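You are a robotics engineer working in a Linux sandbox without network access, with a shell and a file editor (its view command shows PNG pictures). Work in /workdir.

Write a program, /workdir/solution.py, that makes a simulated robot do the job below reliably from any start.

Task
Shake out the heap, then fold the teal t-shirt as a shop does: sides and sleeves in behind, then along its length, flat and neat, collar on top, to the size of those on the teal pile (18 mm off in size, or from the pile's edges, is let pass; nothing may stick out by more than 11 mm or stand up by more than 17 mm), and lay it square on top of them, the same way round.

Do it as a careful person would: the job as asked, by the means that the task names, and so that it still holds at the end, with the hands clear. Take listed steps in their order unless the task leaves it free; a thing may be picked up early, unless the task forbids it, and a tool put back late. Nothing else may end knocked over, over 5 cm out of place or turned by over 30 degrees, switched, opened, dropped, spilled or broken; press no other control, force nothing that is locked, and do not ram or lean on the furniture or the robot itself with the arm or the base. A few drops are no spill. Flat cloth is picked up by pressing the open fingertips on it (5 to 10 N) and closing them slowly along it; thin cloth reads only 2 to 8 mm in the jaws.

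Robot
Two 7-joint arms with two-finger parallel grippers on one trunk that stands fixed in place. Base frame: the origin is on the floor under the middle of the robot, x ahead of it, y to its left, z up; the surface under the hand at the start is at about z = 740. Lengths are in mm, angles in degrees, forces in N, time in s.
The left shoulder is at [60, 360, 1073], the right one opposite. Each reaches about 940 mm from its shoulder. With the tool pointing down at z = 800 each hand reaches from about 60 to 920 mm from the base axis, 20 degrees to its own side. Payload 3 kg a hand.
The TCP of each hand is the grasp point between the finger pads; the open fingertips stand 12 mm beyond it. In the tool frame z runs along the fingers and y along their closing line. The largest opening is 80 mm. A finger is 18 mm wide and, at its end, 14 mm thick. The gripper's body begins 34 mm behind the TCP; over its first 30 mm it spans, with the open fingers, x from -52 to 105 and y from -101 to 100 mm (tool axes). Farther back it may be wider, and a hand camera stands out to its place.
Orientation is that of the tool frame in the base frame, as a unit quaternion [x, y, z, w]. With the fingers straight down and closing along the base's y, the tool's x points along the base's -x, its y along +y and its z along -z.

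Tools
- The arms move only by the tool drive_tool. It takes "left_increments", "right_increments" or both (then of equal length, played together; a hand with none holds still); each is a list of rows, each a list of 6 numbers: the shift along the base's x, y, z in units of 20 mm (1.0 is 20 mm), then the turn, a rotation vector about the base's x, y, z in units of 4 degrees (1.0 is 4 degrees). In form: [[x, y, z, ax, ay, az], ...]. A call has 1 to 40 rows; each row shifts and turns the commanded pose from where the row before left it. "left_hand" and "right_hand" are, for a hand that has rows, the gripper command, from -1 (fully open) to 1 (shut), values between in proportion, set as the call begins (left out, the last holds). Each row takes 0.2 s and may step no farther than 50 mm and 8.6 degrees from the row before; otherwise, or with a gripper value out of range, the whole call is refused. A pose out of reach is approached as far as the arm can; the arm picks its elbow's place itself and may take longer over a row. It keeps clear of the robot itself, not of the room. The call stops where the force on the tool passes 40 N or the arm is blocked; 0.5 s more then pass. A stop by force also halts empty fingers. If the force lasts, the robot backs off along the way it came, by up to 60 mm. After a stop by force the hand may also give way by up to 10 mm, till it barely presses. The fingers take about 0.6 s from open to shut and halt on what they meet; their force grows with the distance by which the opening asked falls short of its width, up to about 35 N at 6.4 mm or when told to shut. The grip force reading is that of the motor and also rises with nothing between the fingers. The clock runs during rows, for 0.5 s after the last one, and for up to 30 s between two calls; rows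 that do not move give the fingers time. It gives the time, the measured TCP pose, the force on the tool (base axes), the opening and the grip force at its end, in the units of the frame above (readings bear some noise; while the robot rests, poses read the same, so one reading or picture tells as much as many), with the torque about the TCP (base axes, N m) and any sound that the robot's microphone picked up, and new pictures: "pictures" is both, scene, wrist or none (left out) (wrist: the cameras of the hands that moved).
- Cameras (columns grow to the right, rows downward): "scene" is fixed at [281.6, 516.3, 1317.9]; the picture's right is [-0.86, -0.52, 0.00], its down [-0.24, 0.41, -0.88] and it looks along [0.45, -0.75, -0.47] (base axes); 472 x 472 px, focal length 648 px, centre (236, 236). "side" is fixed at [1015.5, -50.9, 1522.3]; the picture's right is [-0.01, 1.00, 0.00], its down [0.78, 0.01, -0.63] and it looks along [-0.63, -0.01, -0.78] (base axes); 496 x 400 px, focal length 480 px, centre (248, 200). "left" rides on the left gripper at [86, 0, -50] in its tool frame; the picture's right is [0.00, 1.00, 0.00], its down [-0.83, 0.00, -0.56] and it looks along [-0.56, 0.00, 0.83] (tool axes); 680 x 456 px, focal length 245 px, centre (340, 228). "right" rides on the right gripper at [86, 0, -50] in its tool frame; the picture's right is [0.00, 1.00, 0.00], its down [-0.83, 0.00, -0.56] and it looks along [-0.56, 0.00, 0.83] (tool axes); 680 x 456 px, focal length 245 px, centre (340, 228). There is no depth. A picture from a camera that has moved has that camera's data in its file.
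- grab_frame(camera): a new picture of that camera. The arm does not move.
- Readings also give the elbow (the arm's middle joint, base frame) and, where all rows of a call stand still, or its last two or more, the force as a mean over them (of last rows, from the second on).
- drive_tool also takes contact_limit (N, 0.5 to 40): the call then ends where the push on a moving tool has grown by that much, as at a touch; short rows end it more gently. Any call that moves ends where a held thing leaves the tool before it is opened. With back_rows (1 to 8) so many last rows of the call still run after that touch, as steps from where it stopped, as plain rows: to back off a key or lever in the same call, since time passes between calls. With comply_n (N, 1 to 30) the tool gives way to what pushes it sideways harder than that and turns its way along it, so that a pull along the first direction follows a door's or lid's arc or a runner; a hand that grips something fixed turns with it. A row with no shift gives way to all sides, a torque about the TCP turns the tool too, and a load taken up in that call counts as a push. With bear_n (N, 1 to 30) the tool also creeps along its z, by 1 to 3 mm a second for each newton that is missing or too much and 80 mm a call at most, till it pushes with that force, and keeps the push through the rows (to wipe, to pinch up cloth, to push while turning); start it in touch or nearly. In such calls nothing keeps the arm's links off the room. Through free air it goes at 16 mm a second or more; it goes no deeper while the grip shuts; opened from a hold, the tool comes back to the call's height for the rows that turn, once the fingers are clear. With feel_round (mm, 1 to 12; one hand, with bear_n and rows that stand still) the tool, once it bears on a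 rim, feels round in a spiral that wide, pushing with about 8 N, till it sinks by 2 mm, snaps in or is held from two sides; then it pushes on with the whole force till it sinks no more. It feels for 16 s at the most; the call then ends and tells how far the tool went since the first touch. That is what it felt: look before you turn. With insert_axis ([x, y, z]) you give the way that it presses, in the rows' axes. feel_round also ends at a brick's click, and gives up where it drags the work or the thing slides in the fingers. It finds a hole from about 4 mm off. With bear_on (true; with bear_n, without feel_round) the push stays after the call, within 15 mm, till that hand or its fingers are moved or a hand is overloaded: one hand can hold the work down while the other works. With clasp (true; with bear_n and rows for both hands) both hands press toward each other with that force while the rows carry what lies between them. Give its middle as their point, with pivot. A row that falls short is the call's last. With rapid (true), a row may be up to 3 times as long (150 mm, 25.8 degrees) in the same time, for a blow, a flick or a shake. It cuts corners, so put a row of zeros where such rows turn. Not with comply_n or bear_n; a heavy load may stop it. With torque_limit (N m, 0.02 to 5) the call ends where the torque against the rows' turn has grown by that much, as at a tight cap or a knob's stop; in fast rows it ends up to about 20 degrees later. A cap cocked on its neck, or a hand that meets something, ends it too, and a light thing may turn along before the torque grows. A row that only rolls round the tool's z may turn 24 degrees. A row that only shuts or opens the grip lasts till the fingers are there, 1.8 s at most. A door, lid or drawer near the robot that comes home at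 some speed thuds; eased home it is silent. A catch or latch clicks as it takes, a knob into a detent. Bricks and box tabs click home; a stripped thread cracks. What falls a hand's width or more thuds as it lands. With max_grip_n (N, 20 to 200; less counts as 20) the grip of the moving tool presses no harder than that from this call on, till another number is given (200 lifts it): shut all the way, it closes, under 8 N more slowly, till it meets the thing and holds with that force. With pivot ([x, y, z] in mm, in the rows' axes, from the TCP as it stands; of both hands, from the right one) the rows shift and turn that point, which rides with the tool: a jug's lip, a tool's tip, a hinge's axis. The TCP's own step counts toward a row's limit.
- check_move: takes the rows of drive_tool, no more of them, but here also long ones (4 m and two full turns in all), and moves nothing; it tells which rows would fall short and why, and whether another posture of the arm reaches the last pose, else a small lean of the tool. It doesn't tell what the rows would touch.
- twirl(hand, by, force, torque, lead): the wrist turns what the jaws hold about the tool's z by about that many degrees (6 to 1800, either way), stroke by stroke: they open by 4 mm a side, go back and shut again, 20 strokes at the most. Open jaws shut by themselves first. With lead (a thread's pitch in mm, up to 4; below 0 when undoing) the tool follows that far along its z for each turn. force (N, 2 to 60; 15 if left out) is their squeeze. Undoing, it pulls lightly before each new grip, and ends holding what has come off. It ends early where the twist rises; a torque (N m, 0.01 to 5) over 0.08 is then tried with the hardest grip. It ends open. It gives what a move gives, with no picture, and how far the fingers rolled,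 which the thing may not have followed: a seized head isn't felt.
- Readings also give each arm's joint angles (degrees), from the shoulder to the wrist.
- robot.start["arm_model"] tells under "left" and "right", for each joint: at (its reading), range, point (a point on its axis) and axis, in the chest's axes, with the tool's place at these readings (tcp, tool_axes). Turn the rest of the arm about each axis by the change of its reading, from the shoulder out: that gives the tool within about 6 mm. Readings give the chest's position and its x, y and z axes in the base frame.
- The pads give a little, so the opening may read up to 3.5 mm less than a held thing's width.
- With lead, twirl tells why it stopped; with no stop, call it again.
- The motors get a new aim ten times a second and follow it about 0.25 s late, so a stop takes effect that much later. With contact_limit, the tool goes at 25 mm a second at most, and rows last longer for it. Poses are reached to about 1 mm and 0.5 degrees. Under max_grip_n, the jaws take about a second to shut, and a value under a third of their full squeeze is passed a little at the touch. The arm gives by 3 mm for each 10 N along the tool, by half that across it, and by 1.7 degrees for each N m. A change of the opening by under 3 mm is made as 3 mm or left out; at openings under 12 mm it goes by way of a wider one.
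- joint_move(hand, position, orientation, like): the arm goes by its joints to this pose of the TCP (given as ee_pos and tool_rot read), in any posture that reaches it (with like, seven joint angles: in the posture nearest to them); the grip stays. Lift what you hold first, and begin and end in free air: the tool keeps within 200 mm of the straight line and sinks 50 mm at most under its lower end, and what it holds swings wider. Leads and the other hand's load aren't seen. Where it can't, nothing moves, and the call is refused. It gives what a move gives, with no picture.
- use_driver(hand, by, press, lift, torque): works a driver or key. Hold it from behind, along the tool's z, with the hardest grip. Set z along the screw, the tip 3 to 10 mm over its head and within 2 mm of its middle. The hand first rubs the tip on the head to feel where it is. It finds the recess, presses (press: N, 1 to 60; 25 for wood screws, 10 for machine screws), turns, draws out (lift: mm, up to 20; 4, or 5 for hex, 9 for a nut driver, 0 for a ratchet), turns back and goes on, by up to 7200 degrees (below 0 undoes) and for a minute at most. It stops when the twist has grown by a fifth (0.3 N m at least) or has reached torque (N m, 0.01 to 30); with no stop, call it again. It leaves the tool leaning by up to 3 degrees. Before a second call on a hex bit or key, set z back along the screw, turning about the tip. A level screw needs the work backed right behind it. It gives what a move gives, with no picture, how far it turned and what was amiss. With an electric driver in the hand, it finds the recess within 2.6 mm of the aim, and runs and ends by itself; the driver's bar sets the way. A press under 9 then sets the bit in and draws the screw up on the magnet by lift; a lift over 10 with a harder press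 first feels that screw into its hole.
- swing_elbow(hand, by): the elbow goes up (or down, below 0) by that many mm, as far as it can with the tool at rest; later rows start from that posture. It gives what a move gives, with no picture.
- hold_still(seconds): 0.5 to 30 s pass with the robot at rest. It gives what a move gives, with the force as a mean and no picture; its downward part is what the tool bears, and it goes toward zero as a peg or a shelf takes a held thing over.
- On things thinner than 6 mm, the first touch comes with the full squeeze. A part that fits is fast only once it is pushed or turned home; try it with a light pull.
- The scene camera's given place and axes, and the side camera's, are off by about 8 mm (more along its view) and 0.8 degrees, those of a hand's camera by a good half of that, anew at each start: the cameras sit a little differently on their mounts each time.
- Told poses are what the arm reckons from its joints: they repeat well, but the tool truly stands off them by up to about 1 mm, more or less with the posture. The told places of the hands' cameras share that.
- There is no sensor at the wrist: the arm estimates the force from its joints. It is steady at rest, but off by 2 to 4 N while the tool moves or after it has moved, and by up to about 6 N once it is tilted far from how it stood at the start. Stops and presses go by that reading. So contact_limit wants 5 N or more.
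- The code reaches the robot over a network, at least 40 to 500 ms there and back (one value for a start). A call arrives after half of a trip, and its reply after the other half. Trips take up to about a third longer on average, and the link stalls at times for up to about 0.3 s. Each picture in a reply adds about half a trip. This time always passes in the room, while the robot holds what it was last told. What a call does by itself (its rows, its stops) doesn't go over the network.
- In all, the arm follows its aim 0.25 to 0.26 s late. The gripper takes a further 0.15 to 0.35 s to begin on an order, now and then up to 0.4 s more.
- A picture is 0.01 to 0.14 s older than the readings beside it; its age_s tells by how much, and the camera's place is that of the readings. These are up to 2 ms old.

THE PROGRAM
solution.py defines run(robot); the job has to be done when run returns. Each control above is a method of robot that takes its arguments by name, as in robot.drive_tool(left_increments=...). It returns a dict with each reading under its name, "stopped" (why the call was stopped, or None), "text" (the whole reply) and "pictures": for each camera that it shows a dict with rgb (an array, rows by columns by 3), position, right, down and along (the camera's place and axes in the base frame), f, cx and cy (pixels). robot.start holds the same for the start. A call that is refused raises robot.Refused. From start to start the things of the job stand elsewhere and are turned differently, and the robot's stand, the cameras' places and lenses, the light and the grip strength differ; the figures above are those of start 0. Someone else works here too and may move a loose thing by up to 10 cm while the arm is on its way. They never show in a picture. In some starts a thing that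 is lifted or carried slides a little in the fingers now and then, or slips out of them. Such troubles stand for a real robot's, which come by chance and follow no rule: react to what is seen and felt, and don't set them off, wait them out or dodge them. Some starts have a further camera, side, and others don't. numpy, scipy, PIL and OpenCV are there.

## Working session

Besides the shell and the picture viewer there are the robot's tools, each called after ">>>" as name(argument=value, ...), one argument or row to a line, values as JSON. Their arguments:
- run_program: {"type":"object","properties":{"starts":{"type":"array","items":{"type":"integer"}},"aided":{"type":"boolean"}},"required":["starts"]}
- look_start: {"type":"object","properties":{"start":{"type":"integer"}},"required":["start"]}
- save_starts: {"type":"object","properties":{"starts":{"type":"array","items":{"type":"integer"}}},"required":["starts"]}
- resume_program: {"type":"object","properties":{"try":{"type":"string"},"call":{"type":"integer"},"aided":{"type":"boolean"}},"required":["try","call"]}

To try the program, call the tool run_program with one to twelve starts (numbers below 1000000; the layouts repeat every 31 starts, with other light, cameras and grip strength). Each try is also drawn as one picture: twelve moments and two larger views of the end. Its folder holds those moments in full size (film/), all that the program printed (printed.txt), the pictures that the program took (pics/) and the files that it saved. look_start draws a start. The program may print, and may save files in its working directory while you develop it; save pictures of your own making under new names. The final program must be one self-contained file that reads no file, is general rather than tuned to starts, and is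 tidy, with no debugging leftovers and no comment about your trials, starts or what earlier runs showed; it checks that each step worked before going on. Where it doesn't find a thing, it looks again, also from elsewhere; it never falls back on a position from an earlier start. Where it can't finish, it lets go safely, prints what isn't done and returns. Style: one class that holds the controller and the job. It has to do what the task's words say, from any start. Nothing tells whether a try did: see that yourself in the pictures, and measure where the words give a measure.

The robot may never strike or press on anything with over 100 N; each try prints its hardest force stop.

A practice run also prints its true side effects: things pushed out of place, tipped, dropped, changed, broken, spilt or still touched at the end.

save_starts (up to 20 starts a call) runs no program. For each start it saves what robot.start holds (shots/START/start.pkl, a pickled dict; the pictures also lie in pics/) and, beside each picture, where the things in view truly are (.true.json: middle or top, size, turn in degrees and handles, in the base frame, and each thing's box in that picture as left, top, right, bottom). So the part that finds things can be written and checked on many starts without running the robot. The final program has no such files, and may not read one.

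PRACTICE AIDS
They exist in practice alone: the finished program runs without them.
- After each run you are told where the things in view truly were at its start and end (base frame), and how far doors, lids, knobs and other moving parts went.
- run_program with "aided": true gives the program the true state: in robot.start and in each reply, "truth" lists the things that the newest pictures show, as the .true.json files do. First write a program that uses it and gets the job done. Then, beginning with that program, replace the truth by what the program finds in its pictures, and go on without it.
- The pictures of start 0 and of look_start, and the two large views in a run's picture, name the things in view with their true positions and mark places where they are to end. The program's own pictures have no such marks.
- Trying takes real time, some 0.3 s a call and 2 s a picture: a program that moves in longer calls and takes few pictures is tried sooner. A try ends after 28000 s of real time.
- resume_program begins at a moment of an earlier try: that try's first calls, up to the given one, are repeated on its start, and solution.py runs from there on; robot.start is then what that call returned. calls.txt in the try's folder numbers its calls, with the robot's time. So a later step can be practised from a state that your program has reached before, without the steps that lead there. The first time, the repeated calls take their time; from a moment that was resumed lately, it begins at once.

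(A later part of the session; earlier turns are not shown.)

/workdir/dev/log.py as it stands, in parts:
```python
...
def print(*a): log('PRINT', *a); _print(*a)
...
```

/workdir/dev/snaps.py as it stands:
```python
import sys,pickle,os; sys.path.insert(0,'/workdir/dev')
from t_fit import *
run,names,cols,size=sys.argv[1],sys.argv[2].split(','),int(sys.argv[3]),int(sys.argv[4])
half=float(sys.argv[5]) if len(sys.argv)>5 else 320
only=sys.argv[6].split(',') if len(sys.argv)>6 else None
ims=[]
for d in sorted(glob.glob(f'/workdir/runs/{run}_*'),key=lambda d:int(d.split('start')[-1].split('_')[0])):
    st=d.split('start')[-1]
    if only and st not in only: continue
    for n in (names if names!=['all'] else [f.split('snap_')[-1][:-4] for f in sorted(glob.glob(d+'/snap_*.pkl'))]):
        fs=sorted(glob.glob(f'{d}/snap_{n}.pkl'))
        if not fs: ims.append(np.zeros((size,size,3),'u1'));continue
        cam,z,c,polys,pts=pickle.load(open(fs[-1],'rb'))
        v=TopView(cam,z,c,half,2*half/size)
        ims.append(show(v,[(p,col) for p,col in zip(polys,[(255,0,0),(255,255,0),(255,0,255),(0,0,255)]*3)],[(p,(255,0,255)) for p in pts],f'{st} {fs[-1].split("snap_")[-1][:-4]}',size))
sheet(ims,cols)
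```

```bash
cd /workdir; for s in 7 38 69 100 29 60 91 122 53; do echo == $s; grep 'PRINT\|^fit\|STACK\|TRUE\|^PILE\|leant' runs/047_start$s/log.txt | cut -c1-200; done; grep -h CASE runs/047_start{6,37,68}/log.txt | grep -v '225/78 calls 2.*200/78 calls 2.*ok' | cut -c1-220; grep -h CASE runs/047_start{6,37,68}/log.txt | wc -l
```

```text
== 7
PILE True (array([ 526.1, -219.3,  -50.1]), [224, 199]) drawn [0, 0] [([526, -219], -138.0), ([533, -225], -140.0)]
PILE True (array([ 486.7, -259.1,  -49.5]), [222, 201]) drawn [0, 0] [([488, -261], -137.0), ([495, -265], -140.0)]
PILE True (array([ 485. , -264.1,  -49.4]), [222, 200]) drawn [-39, -40] [([484, -266], -137.0), ([493, -269], -140.0)]
PILE True (array([ 480.3, -271. ,  -48.8]), [222, 200]) drawn [-41, -45] [([480, -272], -137.0), ([489, -275], -140.0)]
PILE True (array([ 477.2, -275.7,  -48.8]), [222, 200]) drawn [-46, -52] [([477, -277], -137.0), ([486, -280], -139.0)]
fit diag 1.0 [898, 150, -183] True
fit flat 0.62 [846, 253, 233] True
fit one 0.98 [832, 254, 226] True
PILE True (array([ 476.6, -274.2,  -48.7]), [221, 200]) drawn [-49, -56] [([477, -277], -137.0), ([486, -280], -139.0)]
fit two 0.95 [828, 250, 226] True
STACK [-122, -114] [121, 114] print [[-45, 10]]
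   TRUE corners [-112, -105] [91, -107] [96, 113] [-102, 106] hem [105, 19] [71, -47] neck [110, 13] top 32.0 pile [([477, -277], -137.0), ([486, -280], -139.0)]
PILE True (array([ 541.3, -223.5,  -59.1]), [226, 221]) drawn [-49, -56] [([540, -232], -146.0), ([530, -244], -143.0)]
== 38
PILE True (array([ 525. , -219.2,  -50.2]), [227, 201]) drawn [0, 0] [([526, -219], -138.0), ([533, -225], -140.0)]
PILE True (array([ 487.7, -255.4,  -49.2]), [223, 205]) drawn [0, 0] [([489, -257], -137.0), ([499, -260], -140.0)]
PILE True (array([ 483. , -262. ,  -48.7]), [223, 203]) drawn [-37, -36] [([485, -264], -137.0), ([495, -266], -139.0)]
PILE True (array([ 476.8, -270. ,  -48.1]), [223, 204]) drawn [-42, -43] [([478, -273], -136.0), ([489, -274], -139.0)]
PILE True (array([ 475.3, -273.3,  -47.8]), [223, 204]) drawn [-48, -51] [([477, -276], -136.0), ([488, -277], -138.0)]
fit diag 1.0 [897, 141, -185] True
fit flat 0.52 [853, 249, 233] True
fit one 0.83 [839, 242, 222] True
PRINT Setback: the first side did not fold in cleanly.
PILE True (array([ 475.3, -273.3,  -47.8]), [223, 204]) drawn [-50, -54] [([477, -276], -136.0), ([488, -277], -138.0)]
PILE True (array([ 474.8, -274.9,  -47.7]), [223, 204]) drawn [-50, -54] [([476, -278], -136.0), ([487, -278], -138.0)]
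PILE True (array([ 471.4, -278.8,  -47.5]), [223, 204]) drawn [-50, -56] [([473, -282], -135.0), ([484, -282], -138.0)]
PILE True (array([ 470.6, -280.1,  -47.5]), [224, 204]) drawn [-54, -60] [([472, -284], -135.0), ([483, -283], -138.0)]
PILE True (array([ 466.4, -284.3,  -47.2]), [223, 205]) drawn [-54, -61] [([468, -288], -135.0), ([479, -287], -138.0)]
fit diag 0.49 [954, 125, -209] False
PRINT Setback: the hands did not hold a sleeve and the hem.
PRINT Not done: the shirt does not lie folded on the pile.
PILE True (array([ 532.8, -236.3,  -54.8]), [228, 207]) drawn [-59, -65] [([540, -237], -147.0), ([526, -241], -139.0)]
== 69
PILE True (array([ 525.7, -218.3,  -50.2]), [225, 200]) drawn [0, 0] [([526, -219], -138.0), ([533, -225], -140.0)]
PILE True (array([ 485.5, -259. ,  -49.4]), [222, 203]) drawn [0, 0] [([487, -261], -137.0), ([495, -265], -140.0)]
PILE True (array([ 482.4, -264.4,  -49.2]), [222, 200]) drawn [-40, -41] [([483, -267], -137.0), ([492, -270], -140.0)]
PILE True (array([ 478.9, -270.5,  -49.2]), [222, 200]) drawn [-43, -46] [([480, -273], -137.0), ([489, -276], -140.0)]
PILE True (array([ 477.2, -274. ,  -48.8]), [222, 201]) drawn [-47, -52] [([478, -276], -137.0), ([487, -279], -139.0)]
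fit diag 1.0 [900, 145, -184] True
fit flat 0.65 [848, 255, 233] True
fit one 0.93 [833, 250, 226] True
PILE True (array([ 477.5, -273.8,  -48.9]), [222, 201]) drawn [-48, -56] [([478, -276], -137.0), ([487, -279], -139.0)]
fit two 0.93 [836, 243, 225] True
STACK [-125, -115] [127, 115] print [[-53, 14]]
   TRUE corners [-117, -99] [110, -99] [84, 117] [-107, 108] hem [125, 24] [112, -69] neck [97, 17] top 30.0 pile [([478, -276], -137.0), ([487, -279], -139.0)]
PILE True (array([ 537.2, -220.1,  -58.5]), [227, 221]) drawn [-48, -56] [([538, -232], -145.0), ([528, -244], -143.0)]
== 100
PILE True (array([ 525.7, -220.1,  -50. ]), [226, 201]) drawn [0, 0] [([526, -219], -138.0), ([533, -225], -140.0)]
PILE True (array([ 490.8, -254.5,  -47.3]), [223, 204]) drawn [0, 0] [([491, -256], -135.0), ([502, -258], -138.0)]
PILE True (array([ 488.5, -257.9,  -46.9]), [223, 203]) drawn [-35, -34] [([488, -260], -135.0), ([500, -260], -138.0)]
PILE True (array([ 482.1, -267.9,  -46.7]), [223, 205]) drawn [-37, -38] [([482, -270], -135.0), ([494, -269], -138.0)]
PILE True (array([ 480.7, -271.1,  -46.6]), [223, 204]) drawn [-44, -48] [([480, -273], -135.0), ([493, -272], -137.0)]
fit diag 1.0 [899, 149, -183] True
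fit flat 0.68 [838, 260, 235] True
fit one 0.96 [835, 259, 227] True
PILE True (array([ 480.7, -271. ,  -46.5]), [223, 204]) drawn [-45, -51] [([480, -273], -135.0), ([493, -272], -137.0)]
fit two 0.94 [830, 259, 227] True
STACK [-121, -114] [130, 112] print [[-48, -4]]
   TRUE corners [-116, -99] [114, -94] [129, 87] [-108, 96] hem [137, 46] [112, -53] neck [109, -10] top 27.0 pile [([480, -273], -135.0), ([493, -272], -137.0)]
PILE True (array([ 538.4, -232. ,  -58.6]), [235, 218]) drawn [-45, -51] [([539, -232], -145.0), ([528, -243], -141.0)]
== 29
PILE True (array([ 556.2, -167.4,  -52.8]), [225, 198]) drawn [0, 0] [([557, -167], -140.0), ([562, -175], -143.0)]
PILE True (array([ 518.7, -205. ,  -50.9]), [221, 208]) drawn [0, 0] [([518, -209], -139.0), ([530, -209], -142.0)]
PILE True (array([ 511.5, -215. ,  -50.6]), [221, 212]) drawn [-37, -38] [([509, -220], -139.0), ([525, -216], -141.0)]
PILE True (array([ 506. , -224.2,  -50.7]), [221, 211]) drawn [-45, -48] [([503, -230], -139.0), ([519, -225], -141.0)]
PILE True (array([ 502.6, -228.8,  -50.5]), [221, 211]) drawn [-50, -57] [([500, -234], -138.0), ([516, -229], -141.0)]
fit diag 1.0 [926, 195, -181] True
fit flat 0.67 [865, 315, 232] True
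fit one 0.99 [835, 327, 226] True
PILE True (array([ 502.4, -229.2,  -50.5]), [221, 211]) drawn [-54, -61] [([500, -234], -138.0), ([516, -229], -141.0)]
fit two 0.96 [835, 324, 226] True
PRINT Setback: the strip lies out of reach.
PILE True (array([ 502.4, -228.9,  -50.5]), [221, 211]) drawn [-54, -61] [([500, -234], -138.0), ([516, -229], -141.0)]
PILE True (array([ 500.5, -231.6,  -50.4]), [221, 212]) drawn [-54, -61] [([497, -237], -138.0), ([514, -232], -141.0)]
PILE True (array([ 499.6, -233.4,  -50.4]), [221, 212]) drawn [-56, -64] [([496, -239], -138.0), ([513, -233], -141.0)]
PILE True (array([ 480.8, -253.1,  -50.3]), [221, 213]) drawn [-56, -66] [([477, -259], -138.0), ([494, -253], -141.0)]
fit diag 0.54 [975, 121, -210] False
PRINT Setback: the hands did not hold a sleeve and the hem.
PRINT Not done: the shirt does not lie folded on the pile.
PILE True (array([ 556.9, -189.2,  -55.1]), [223, 201]) drawn [-75, -86] [([561, -190], -145.0), ([553, -194], -139.0)]
== 60
PILE True (array([ 557.8, -167.1,  -52.6]), [227, 199]) drawn [0, 0] [([557, -167], -140.0), ([562, -175], -143.0)]
PILE True (array([ 517.8, -208. ,  -51.1]), [223, 205]) drawn [0, 0] [([518, -210], -139.0), ([526, -214], -142.0)]
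PILE True (array([ 499. , -229.4,  -51. ]), [223, 203]) drawn [-40, -41] [([499, -231], -139.0), ([507, -235], -142.0)]
PILE True (array([ 497.9, -231.6,  -50.9]), [223, 202]) drawn [-59, -62] [([497, -233], -139.0), ([506, -237], -142.0)]
PILE True (array([ 494.7, -236.1,  -51.1]), [223, 203]) drawn [-60, -64] [([494, -238], -139.0), ([503, -241], -142.0)]
fit diag 1.0 [918, 183, -182] True
fit flat 0.67 [858, 307, 230] True
fit one 0.95 [829, 319, 227] True
PILE True (array([ 494.7, -235.9,  -51. ]), [223, 203]) drawn [-63, -69] [([494, -238], -139.0), ([503, -241], -142.0)]
fit two 0.95 [832, 315, 225] True
PRINT Setback: the strip lies out of reach.
PILE True (array([ 494.8, -235.6,  -51. ]), [223, 203]) drawn [-63, -69] [([494, -238], -139.0), ([503, -241], -142.0)]
PILE True (array([ 477.3, -254.3,  -51. ]), [224, 204]) drawn [-63, -69] [([477, -256], -139.0), ([486, -259], -142.0)]
fit diag 0.57 [716, 191, -173] False
PRINT Setback: the hands did not hold a sleeve and the hem.
PRINT Not done: the shirt does not lie folded on the pile.
PILE True (array([ 561.8, -173.4,  -54.4]), [224, 204]) drawn [-81, -88] [([563, -175], -143.0), ([556, -182], -140.0)]
== 91
PILE True (array([ 556.7, -168. ,  -52.6]), [226, 198]) drawn [0, 0] [([557, -167], -140.0), ([562, -175], -143.0)]
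PILE True (array([ 510.1, -214.6,  -52.1]), [222, 203]) drawn [0, 0] [([511, -216], -140.0), ([518, -222], -143.0)]
PILE True (array([ 505.3, -222.2,  -52. ]), [222, 201]) drawn [-47, -47] [([506, -223], -140.0), ([513, -228], -143.0)]
PILE True (array([ 502.5, -226. ,  -51.6]), [222, 201]) drawn [-51, -54] [([503, -227], -140.0), ([511, -231], -142.0)]
PILE True (array([ 500.6, -228.9,  -51.8]), [222, 201]) drawn [-54, -58] [([501, -230], -140.0), ([509, -234], -142.0)]
fit diag 1.0 [938, 188, -182] True
fit flat 0.74 [860, 317, 231] True
fit one 0.91 [839, 322, 226] True
PRINT Setback: the first side did not fold in cleanly.
PILE True (array([ 501.2, -229.7,  -51.8]), [223, 201]) drawn [-56, -61] [([501, -230], -140.0), ([509, -234], -142.0)]
PILE True (array([ 500.1, -231.2,  -51.7]), [222, 201]) drawn [-56, -61] [([500, -232], -140.0), ([508, -236], -142.0)]
PILE True (array([ 498.1, -233.2,  -51.5]), [222, 202]) drawn [-57, -62] [([499, -234], -140.0), ([506, -238], -142.0)]
PILE True (array([ 497.5, -234.6,  -51.6]), [222, 202]) drawn [-59, -64] [([498, -236], -140.0), ([506, -239], -142.0)]
PILE True (array([ 496.7, -235.5,  -51.6]), [222, 202]) drawn [-60, -66] [([497, -237], -140.0), ([505, -240], -142.0)]
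fit diag 0.59 [751, 181, -182] False
PRINT Setback: the hands did not hold a sleeve and the hem.
PRINT Not done: the shirt does not lie folded on the pile.
PILE True (array([ 560.5, -180. ,  -55.5]), [222, 200]) drawn [-61, -67] [([563, -181], -144.0), ([558, -189], -142.0)]
== 122
PILE True (array([ 556.1, -168.9,  -52.4]), [227, 199]) drawn [0, 0] [([557, -167], -140.0), ([562, -175], -143.0)]
PILE True (array([ 513.8, -210.7,  -50.6]), [223, 206]) drawn [0, 0] [([514, -212], -139.0), ([524, -215], -141.0)]
PILE True (array([ 504.6, -222.4,  -50.1]), [223, 204]) drawn [-42, -42] [([505, -224], -138.0), ([516, -225], -141.0)]
PILE True (array([ 500.3, -229.6,  -49.9]), [223, 204]) drawn [-51, -53] [([501, -230], -138.0), ([511, -232], -141.0)]
PILE True (array([ 498.1, -232.6,  -49.7]), [223, 204]) drawn [-56, -61] [([498, -234], -138.0), ([509, -235], -141.0)]
fit diag 1.0 [932, 158, -184] True
fit flat 0.69 [863, 308, 230] True
fit one 0.93 [834, 322, 226] True
PILE True (array([ 498. , -232.5,  -49.9]), [223, 204]) drawn [-58, -64] [([498, -234], -138.0), ([509, -235], -141.0)]
fit two 0.94 [837, 316, 225] True
PRINT Setback: the strip lies out of reach.
PILE True (array([ 497.7, -232.6,  -49.8]), [223, 204]) drawn [-58, -64] [([498, -234], -138.0), ([509, -235], -141.0)]
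PILE True (array([ 494.3, -237.4,  -49.9]), [223, 205]) drawn [-58, -64] [([494, -238], -138.0), ([505, -239], -141.0)]
PILE True (array([ 492.3, -239.2,  -49.9]), [223, 205]) drawn [-61, -68] [([493, -240], -138.0), ([504, -241], -141.0)]
PILE True (array([ 491.3, -240.6,  -49.8]), [223, 205]) drawn [-63, -70] [([491, -242], -138.0), ([503, -242], -140.0)]
PILE True (array([ 489.8, -241.7,  -49.5]), [223, 205]) drawn [-64, -72] [([490, -243], -138.0), ([501, -243], -140.0)]
fit diag 0.54 [970, 129, -207] False
PRINT Setback: the hands did not hold a sleeve and the hem.
PRINT Not done: the shirt does not lie folded on the pile.
PILE True (array([ 559.4, -179.7,  -53.1]), [222, 201]) drawn [-66, -73] [([563, -178], -143.0), ([556, -187], -140.0)]
== 53
PILE True (array([ 456.7, -307.6,   -2.5]), [230, 203]) drawn [0, 0] [([457, -307], -90.0), ([465, -304], -93.0)]
fit diag 1.0 [740, 271, -143] True
fit flat 0.66 [574, 348, 271] True
fit one 1.0 [513, 352, 271] True
PILE True (array([ 455. , -307.7,   -2. ]), [225, 201]) drawn [0, 0] [([457, -307], -90.0), ([465, -304], -93.0)]
fit two 0.92 [515, 350, 269] True
STACK [-128, -120] [116, 101] print [[-49, -2]]
   TRUE corners [-126, -95] [89, -99] [93, 101] [-109, 99] hem [92, 75] [94, -50] neck [106, -9] top 31.0 pile [([457, -307], -90.0), ([465, -304], -93.0)]
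CASE (398, 579, -204, -8) strip [511, 426] 225/78 [50, 17, -27, 152, 128, 33, -104] | 225/55 calls 4 [21, 69] | 200/55 calls 2 [23, 20] ok
CASE (402, 623, -216, 9) strip [515, 416] 225/100 [38, 26, -21, 160, -29, -32, 47] | 225/100 calls 2 [50, 74] | 200/100 calls 2 [32, 23] ok
CASE (350, 573, -206, 0) strip [509, 410] 225/100 [43, 25, -25, 162, -30, -33, 47] | 225/100 calls 2 [50, 81] | 200/100 calls 2 [20, 10] ok
CASE (398, 603, -191, -2) strip [511, 429] 225/100 [32, 24, -16, 162, -24, -32, 41] | 225/100 calls 2 [4, 68] | 200/100 calls 2 [-3, 7] ok
CASE (300, 531, -218, -1) strip [509, 400] 225/78 [60, 18, -32, 151, 133, 34, -103] | 225/55 calls 4 [25, 67] | 200/55 calls 2 [21, 17] ok
CASE (402, 558, -213, -7) strip [515, 416] 225/100 [38, 25, -21, 162, -28, -33, 44] | 225/55 calls 4 [-47, 78] | 200/55 calls 2 [-72, 40] ok
CASE (350, 517, -245, -9) strip [509, 387] 225/78 [54, 18, -26, 150, 132, 34, -103] | 225/55 calls 4 [20, 75] | 200/55 calls 2 [6, 18] ok
CASE (402, 624, -210, 7) strip [515, 419] 225/100 [41, 25, -24, 162, -29, -33, 46] | 225/100 calls 2 [44, 72] | 200/100 calls 2 [29, 21] ok
CASE (398, 627, -227, -8) strip [511, 403] 225/78 [57, 17, -29, 152, 132, 32, -105] | 225/55 calls 4 [26, 49] | 200/55 calls 2 [29, 28] ok
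CASE (398, 625, -248, 2) strip [511, 372] 225/100 [51, 28, -30, 157, -35, -33, 58] | 225/100 calls 2 [26, 54] | 200/100 calls 2 [25, 22] ok
CASE (350, 572, -231, -5) strip [509, 394] 225/78 [53, 17, -25, 150, 132, 32, -104] | 225/55 calls 4 [21, 68] | 200/55 calls 2 [25, 22] ok
CASE (350, 507, -196, 5) strip [509, 429] 225/100 [37, 24, -21, 162, -28, -33, 43] | 225/100 calls 2 [33, 61] | 200/100 calls 2 [32, 9] ok
CASE (402, 558, -224, 9) strip [515, 408] 225/78 [55, 17, -28, 152, 132, 33, -105] | 225/55 calls 4 [25, 62] | 200/55 calls 2 [27, 22] ok
CASE (398, 602, -216, -4) strip [511, 407] 225/100 [42, 25, -26, 161, -33, -33, 48] | 225/100 calls 2 [30, 65] | 200/100 calls 2 [24, 11] ok
66
```

```bash
cd /workdir && python3 dev/snaps.py 047 all 7 340 400 7,69,100,38
```

```text
(no output)
```

View /tmp/m.png

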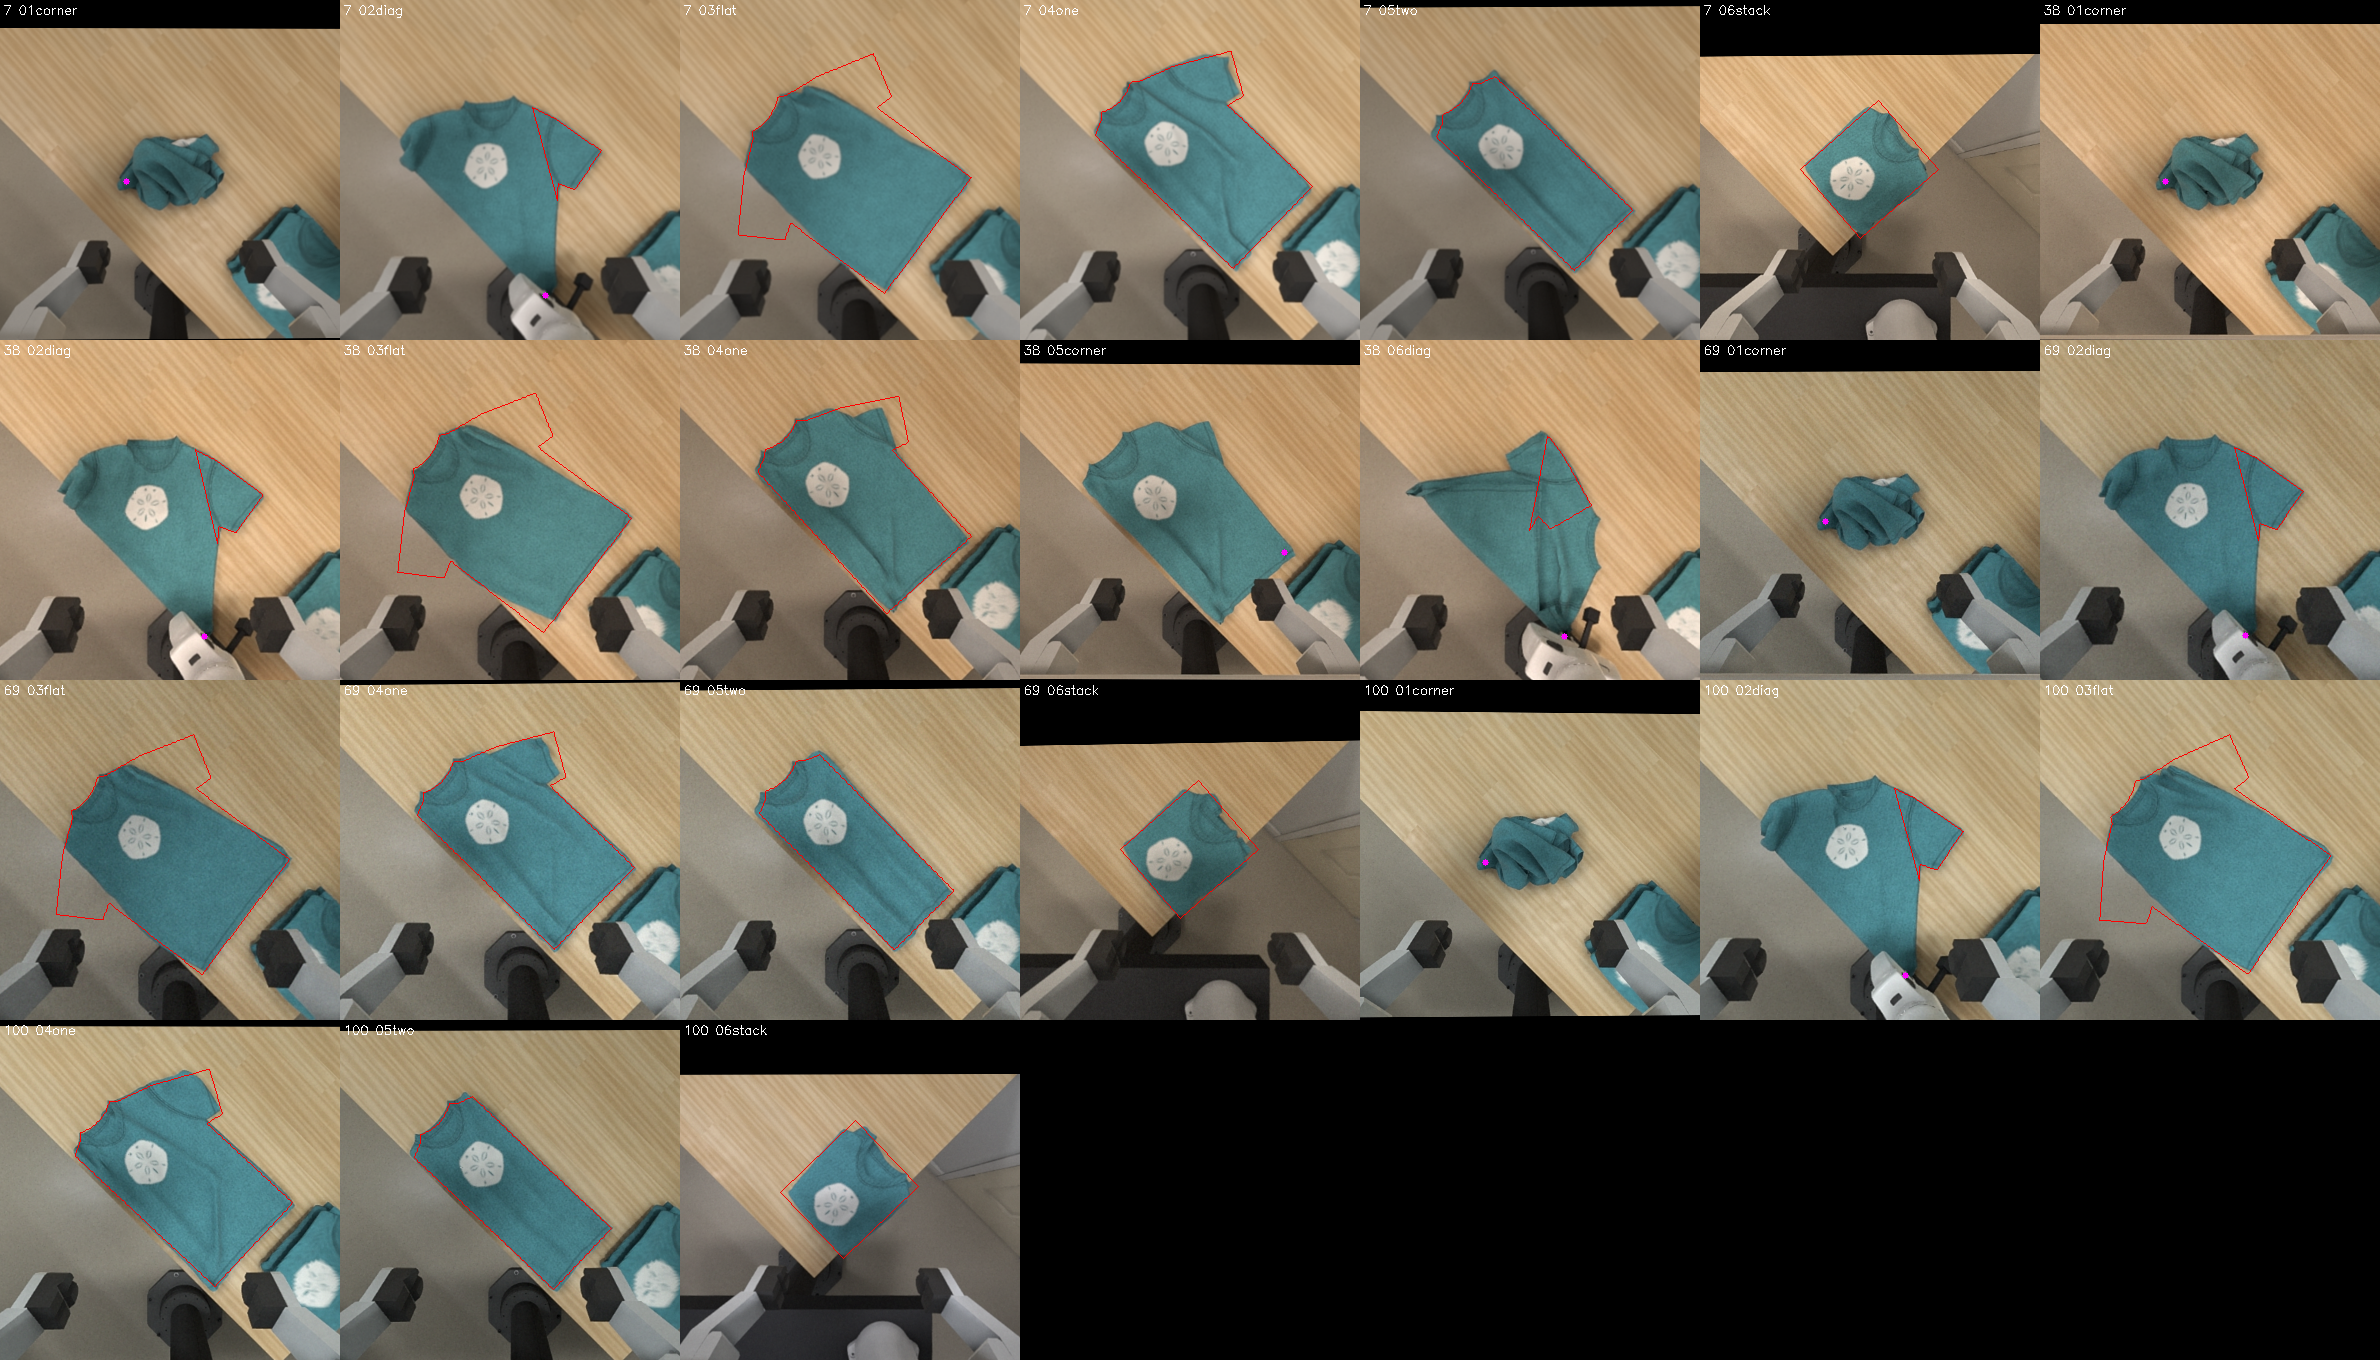

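```bash
cd /workdir && sed -n 6,48p runs/047_start7/log.txt | cut -c1-150; tail -22 runs/047_start7/log.txt | cut -c1-170; python3 - <<'EOF'
from PIL import Image
import glob
a=Image.open('runs/047_start7/film.png'); print(a.size)
EOF
python3 dev/snaps.py 047 '*stack' 4 560 190 7,69,100,53
```

```text
      C [661, 117, 755] [655, -101, 753] [796, -88, 746] [748, 83, 749] [218, 141]
      T [645, 42, 742] [685, -30, 745] [661, -82, 741] [693, 96, 741] n [787, -71, 749] 0.18 828.0 
PILE True (array([ 526.1, -219.3,  -50.1]), [224, 199]) drawn [0, 0] [([526, -219], -138.0), ([533, -225], -140.0)]
pile [ 526.09884942 -219.28962583  -50.09986095] [224.26383552 198.92127521] edge [210, -210, -45] work [917, 298, -128] strip [886, 305, -135] lane [
#6 slide_pile/make_room r4 t=11.7 (1.8/1) r:[516, -208, 843] F[0, 0, 0] w80.0
#7 slide_pile/make_room r3 t=12.9 (1.2/2) r:[516, -208, 799] F[-1, -1, 0] w80.0
#8 shove/slide_pile r6 t=14.8 (1.9/4) r:[516, -207, 788] F[-6, -1, 19] w80.0
#9 shove/slide_pile r19 t=16.0 (1.2/3) r:[514, -209, 789] F[-1, 1, 3] w80.0
     ! stopped in row 3 (right hand): the force on the tool passed its limit at 40 N (the readings are from after the stop); the commanded pose is now
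#10 shove/slide_pile r19 t=17.7 (1.7/5) r:[499, -224, 790] F[0, -2, 4] w79.6
     ! stopped in row 6 (right hand): the force on the tool passed its limit at 40 N (the readings are from after the stop); the commanded pose is now
#11 shove/slide_pile r16 t=21.5 (3.8/10) r:[441, -284, 787] F[6, 7, 20] w79.4
#12 slide_pile/make_room r3 t=22.9 (1.4/2) r:[437, -287, 869] F[0, -1, -1] w80.0
#13 look/look r4 t=24.5 (1.6/4) l:[500, 400, 1020] F[1, -1, 0] w80.0 r:[451, -218, 1121] F[-1, 0, -1] w80.0
      C [661, 117, 755] [655, -101, 753] [796, -88, 746] [748, 83, 749] [218, 141]
      T [645, 42, 742] [685, -30, 745] [661, -82, 741] [693, 96, 741] n [787, -71, 749] 0.18 828.0 
PILE True (array([ 486.7, -259.1,  -49.5]), [222, 201]) drawn [0, 0] [([488, -261], -137.0), ([495, -265], -140.0)]
pile [ 486.69734488 -259.14222699  -49.46888627] [221.64558088 201.19906174] edge [210, -210, -45] work [877, 258, -128] strip [846, 265, -135] lane [
#14 slide_pile/make_room r4 t=26.4 (1.9/2) r:[478, -247, 842] F[1, 0, 0] w80.0
#15 slide_pile/make_room r3 t=27.6 (1.2/1) r:[477, -247, 797] F[-1, -1, 1] w80.0
#16 shove/slide_pile r6 t=29.5 (1.9/3) r:[477, -246, 790] F[0, -1, 5] w80.0
     ! stopped in row 6 (right hand): the force on the tool passed its limit at 40 N (the readings are from after the stop); the commanded pose is now
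#17 shove/slide_pile r3 t=30.8 (1.3/3) r:[477, -246, 787] F[-4, 0, 21] w80.0
#18 shove/slide_pile r10 t=31.9 (1.1/3) r:[476, -248, 789] F[0, -1, 6] w80.0
     ! stopped in row 3 (right hand): the force on the tool passed its limit at 40 N (the readings are from after the stop); the commanded pose is now
#19 shove/slide_pile r10 t=33.3 (1.4/2) r:[469, -255, 790] F[-1, -1, 4] w80.0
     ! stopped in row 4 (right hand): the force on the tool passed its limit at 40 N (the readings are from after the stop); the commanded pose is now
#20 shove/slide_pile r8 t=35.0 (1.7/4) r:[454, -269, 790] F[-1, -1, 3] w80.0
     ! stopped in row 6 (right hand): the force on the tool passed its limit at 40 N (the readings are from after the stop); the commanded pose is now
#21 shove/slide_pile r5 t=36.1 (1.1/3) r:[451, -272, 790] F[0, 0, 3] w79.8
     ! stopped in row 3 (right hand): the force on the tool passed its limit at 40 N (the readings are from after the stop); the commanded pose is now
#22 shove/slide_pile r4 t=37.4 (1.3/3) r:[445, -278, 790] F[-2, 0, 5] w79.8
     ! stopped in row 4 (right hand): the force on the tool passed its limit at 40 N (the readings are from after the stop); the commanded pose is now
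#23 shove/slide_pile r3 t=38.9 (1.5/3) r:[439, -285, 789] F[1, 1, 4] w80.0
     ! stopped in row 3 (right hand): the force on the tool passed its limit at 40 N (the readings are from after the stop); the commanded pose is now
#24 slide_pile/make_room r3 t=40.1 (1.2/3) r:[439, -285, 877] F[1, 0, 0] w80.0
#25 look/look r4 t=41.6 (1.5/4) l:[500, 400, 1020] F[0, 1, 0] w80.0 r:[412, -259, 1121] F[0, 0, -2] w80.0
      C [661, 117, 755] [655, -101, 753] [796, -88, 746] [748, 83, 749] [218, 141]
      T [645, 42, 742] [685, -30, 745] [661, -82, 741] [693, 96, 741] n [787, -71, 749] 0.18 828.0 
PILE True (array([ 485. , -264.1,  -49.4]), [222, 200]) drawn [-39, -40] [([484, -266], -137.0), ([493, -269], -140.0)]
pile [ 485.01469516 -264.06698035  -49.4386576 ] [221.76579504 200.16382215] edge [210, -210, -45] work [873, 255, -128] strip [842, 262, -135] lane [
#26 slide_pile/make_room r4 t=43.3 (1.7/2) r:[476, -253, 841] F[-1, 0, 1] w80.0
#27 slide_pile/make_room r3 t=44.6 (1.3/1) r:[476, -253, 797] F[0, 0, 1] w80.0
#134 shove/push_pile_back r10 t=272.6 (2.4/21) r:[419, -318, 763] F[-1, -4, 2] w80.0
     ! stopped in row 9 (right hand): the force on the tool passed its limit at 40 N (the readings are from after the stop); the commanded pose is now the measured one
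#135 shove/push_pile_back r4 t=273.8 (1.2/7) r:[426, -310, 764] F[1, -1, 0] w80.0
     ! stopped in row 3 (right hand): the force on the tool passed its limit at 40 N (the readings are from after the stop); the commanded pose is now the measured one
#136 shove/push_pile_back r3 t=275.1 (1.3/9) r:[432, -304, 764] F[0, 0, 0] w80.0
     ! stopped in row 3 (right hand): the force on the tool passed its limit at 40 N (the readings are from after the stop); the commanded pose is now the measured one
#137 shove/push_pile_back r2 t=276.1 (1.0/6) r:[434, -302, 764] F[0, 0, -1] w80.0
     ! stopped in row 2 (right hand): the force on the tool passed its limit at 40 N (the readings are from after the stop); the commanded pose is now the measured one
#138 shove/push_pile_back r2 t=277.4 (1.3/8) r:[439, -298, 764] F[1, 0, 1] w80.0
     ! stopped in row 2 (right hand): the force on the tool passed its limit at 50 N (the readings are from after the stop); the commanded pose is now the measured one
#139 shove/push_pile_back r1 t=278.3 (0.9/5) r:[439, -297, 764] F[-4, -8, 15] w80.0
#140 push_pile_back/succeeds r5 t=280.6 (2.3/5) r:[418, -315, 869] F[1, 1, -1] w80.0
#141 look/look r4 t=282.5 (1.9/3) l:[500, 400, 1020] F[0, -2, -2] w80.0 r:[423, -268, 1039] F[0, 0, -1] w80.0
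     ! right hand out of reach, approached as far as the arm can: row 3 (row 3: joint 5, 6 at its end (1 is at the shoulder); short by 86.0 mm and 12.0 degrees)
      C [394, -189, 795] [501, -361, 791] [690, -248, 789] [579, -83, 804] [202, 220]
      T [615, -307, 784] [541, -312, 795] [549, -279, 793] [553, -253, 799] n [613, -314, 794] 0.29 813.0 
#142 swing/look joint_move 
#143 swing/look joint_move 
#144 look/look r2 t=289.2 (1.1/1) l:[500, 400, 1021] F[1, 0, 0] w80.0 r:[425, -246, 1122] F[0, 0, 0] w80.0
      C [394, -189, 795] [501, -361, 791] [690, -248, 789] [579, -83, 804] [202, 220]
      T [615, -307, 784] [541, -312, 795] [549, -279, 793] [553, -253, 799] n [613, -314, 794] 0.29 813.0 
PILE True (array([ 541.3, -223.5,  -59.1]), [226, 221]) drawn [-49, -56] [([540, -232], -146.0), ([530, -244], -143.0)]
(1280, 1000)
```

View /tmp/m.png

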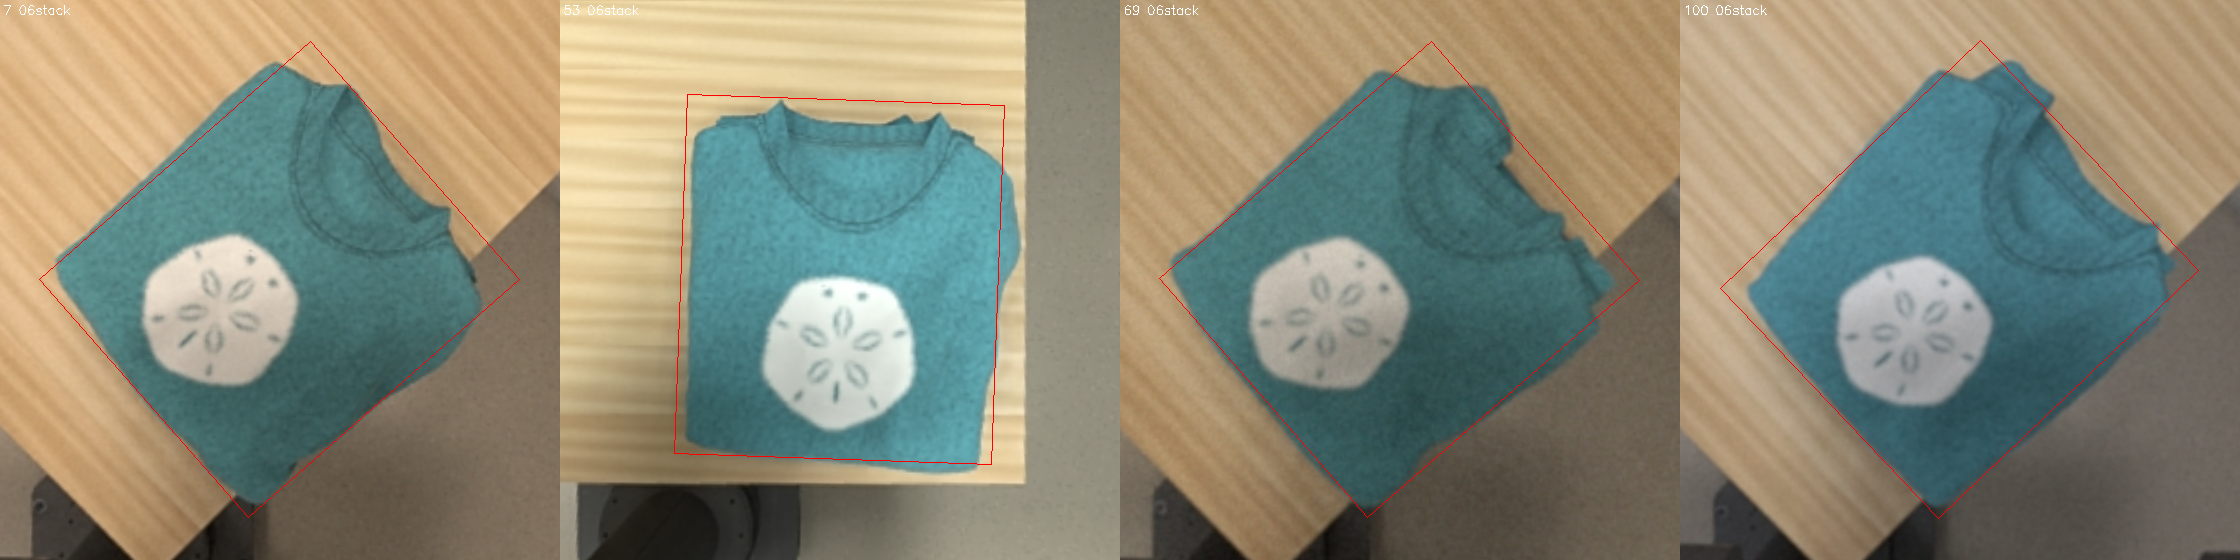

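View /workdir/runs/047_start7/film.png

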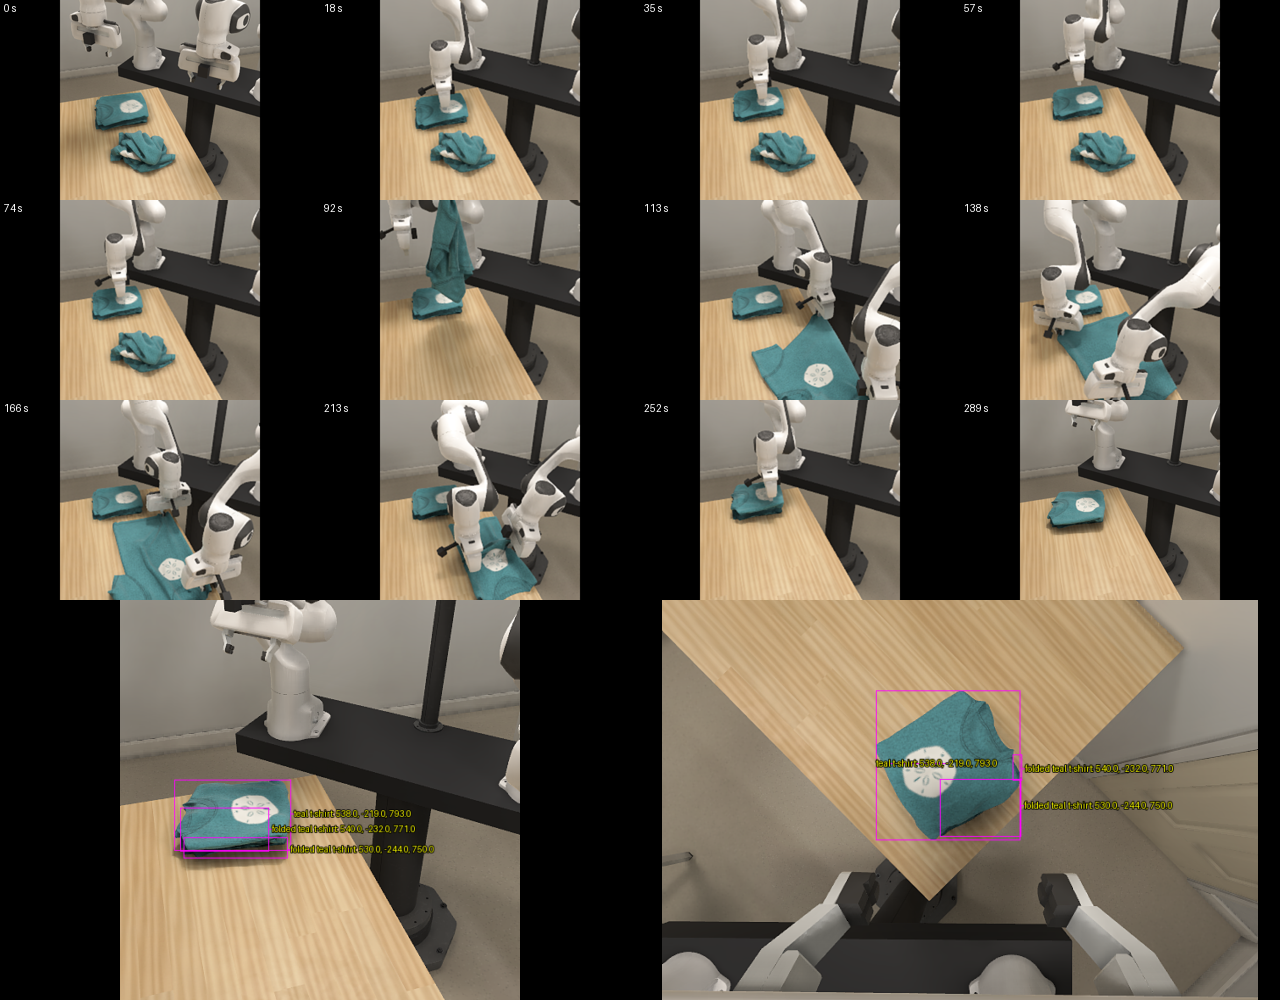

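```bash
cd /workdir && for f in $(grep -l 'push_pile_back' runs/04[2-4]_*/log.txt runs/03[89]_*/log.txt); do echo "== $f"; grep -A400 'TRUE corners' $f | grep 'TRUE\|^PILE\|      C \|stopped' | cut -c1-200 | tail -8; grep '^PILE' $f | head -1 | cut -c1-200; done 2>/dev/null | head -100; grep -c slide_pile runs/044*/log.txt; grep -c draw_pile runs/04[24]*/log.txt; python3 dev/snaps.py 047 all 3 700 330 53
```

```text
== runs/042_start6/log.txt
   TRUE corners [-111, -106] [114, -92] [119, 93] [-116, 93] hem [125, 73] [118, -88] neck [107, -1] top 30.0 pile [([534, -384], -98.0), ([545, -388], -100.0)]
      C [455, -476, 792] [679, -493, 785] [710, -310, 795] [478, -277, 796] [224, 185]
PILE True (array([ 573.5, -387.9,   -6.4]), [230, 205]) drawn 52 [([581, -386], -96.0), ([588, -389], -99.0)]
PILE True (array([ 583.9, -383.6,  -10. ]), [222, 204]) drawn 0 [([586, -384], -98.0), ([596, -388], -101.0)]
== runs/039_start13/log.txt
   TRUE corners [-118, -89] [113, -78] [112, 81] [-123, 97] hem [114, 34] [105, -18] neck [94, 6] top 32.0 pile [([609, -313], -97.0), ([618, -317], -100.0)]
      C [479, -383, 796] [708, -409, 791] [733, -252, 784] [504, -199, 797] [230, 158]
PILE True (array([ 600.7, -309.1,   -9.1]), [240, 195]) drawn 161 [([609, -313], -97.0), ([618, -317], -100.0)]
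     ! stopped in row 19 (right hand): the force on the tool passed its limit at 40 N (the readings are from after the stop); the commanded pose is now the measured one
     ! stopped in row 3 (right hand): the force on the tool passed its limit at 40 N (the readings are from after the stop); the commanded pose is now the measured one
      C [635, -394, 797] [865, -407, 792] [882, -248, 784] [651, -207, 797] [230, 159]
PILE True (array([ 754.5, -313. ,   -6.1]), [236, 197]) drawn 170 [([759, -316], -94.0), ([766, -317], -97.0)]
PILE True (array([ 770.1, -314.4,   -9.3]), [221, 200]) drawn 0 [([773, -313], -98.0), ([782, -318], -100.0)]
== runs/039_start14/log.txt
   TRUE corners [-120, -88] [89, -104] [123, 75] [-114, 92] hem [125, 34] [97, -38] neck [106, 1] top 32.0 pile [([612, -341], -89.0), ([621, -337], -92.0)]
      C [492, -427, 787] [701, -448, 797] [738, -270, 787] [502, -248, 797] [210, 181]
PILE True (array([ 608. , -339.3,   -2.3]), [231, 204]) drawn 105 [([612, -341], -89.0), ([621, -337], -92.0)]
      C [605, -246, 797] [598, -426, 787] [807, -442, 797] [842, -263, 787] [180, 209]
PILE True (array([ 712.3, -335.4,   -1.1]), [230, 204]) drawn 111 [([715, -337], -88.0), ([723, -333], -91.0)]
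PILE True (array([ 718.3, -341.5,   -1. ]), [221, 201]) drawn 0 [([720, -341], -89.0), ([728, -337], -92.0)]
runs/044_start20/log.txt:0
runs/044_start21/log.txt:0
runs/044_start22/log.txt:0
runs/044_start23/log.txt:0
runs/044_start24/log.txt:0
runs/044_start25/log.txt:0
runs/044_start26/log.txt:0
runs/044_start27/log.txt:0
runs/044_start28/log.txt:0
runs/044_start29/log.txt:0
runs/044_start30/log.txt:0
runs/044_start4/log.txt:0
runs/042_start103/log.txt:0
runs/042_start11/log.txt:0
runs/042_start110/log.txt:0
runs/042_start125/log.txt:0
runs/042_start139/log.txt:0
runs/042_start142/log.txt:0
runs/042_start19/log.txt:0
runs/042_start6/log.txt:21
runs/042_start62/log.txt:0
runs/042_start71/log.txt:0
runs/042_start74/log.txt:0
runs/042_start96/log.txt:0
runs/044_start20/log.txt:0
runs/044_start21/log.txt:0
runs/044_start22/log.txt:0
runs/044_start23/log.txt:0
runs/044_start24/log.txt:0
runs/044_start25/log.txt:0
runs/044_start26/log.txt:0
runs/044_start27/log.txt:0
runs/044_start28/log.txt:0
runs/044_start29/log.txt:0
runs/044_start30/log.txt:0
runs/044_start4/log.txt:0
```

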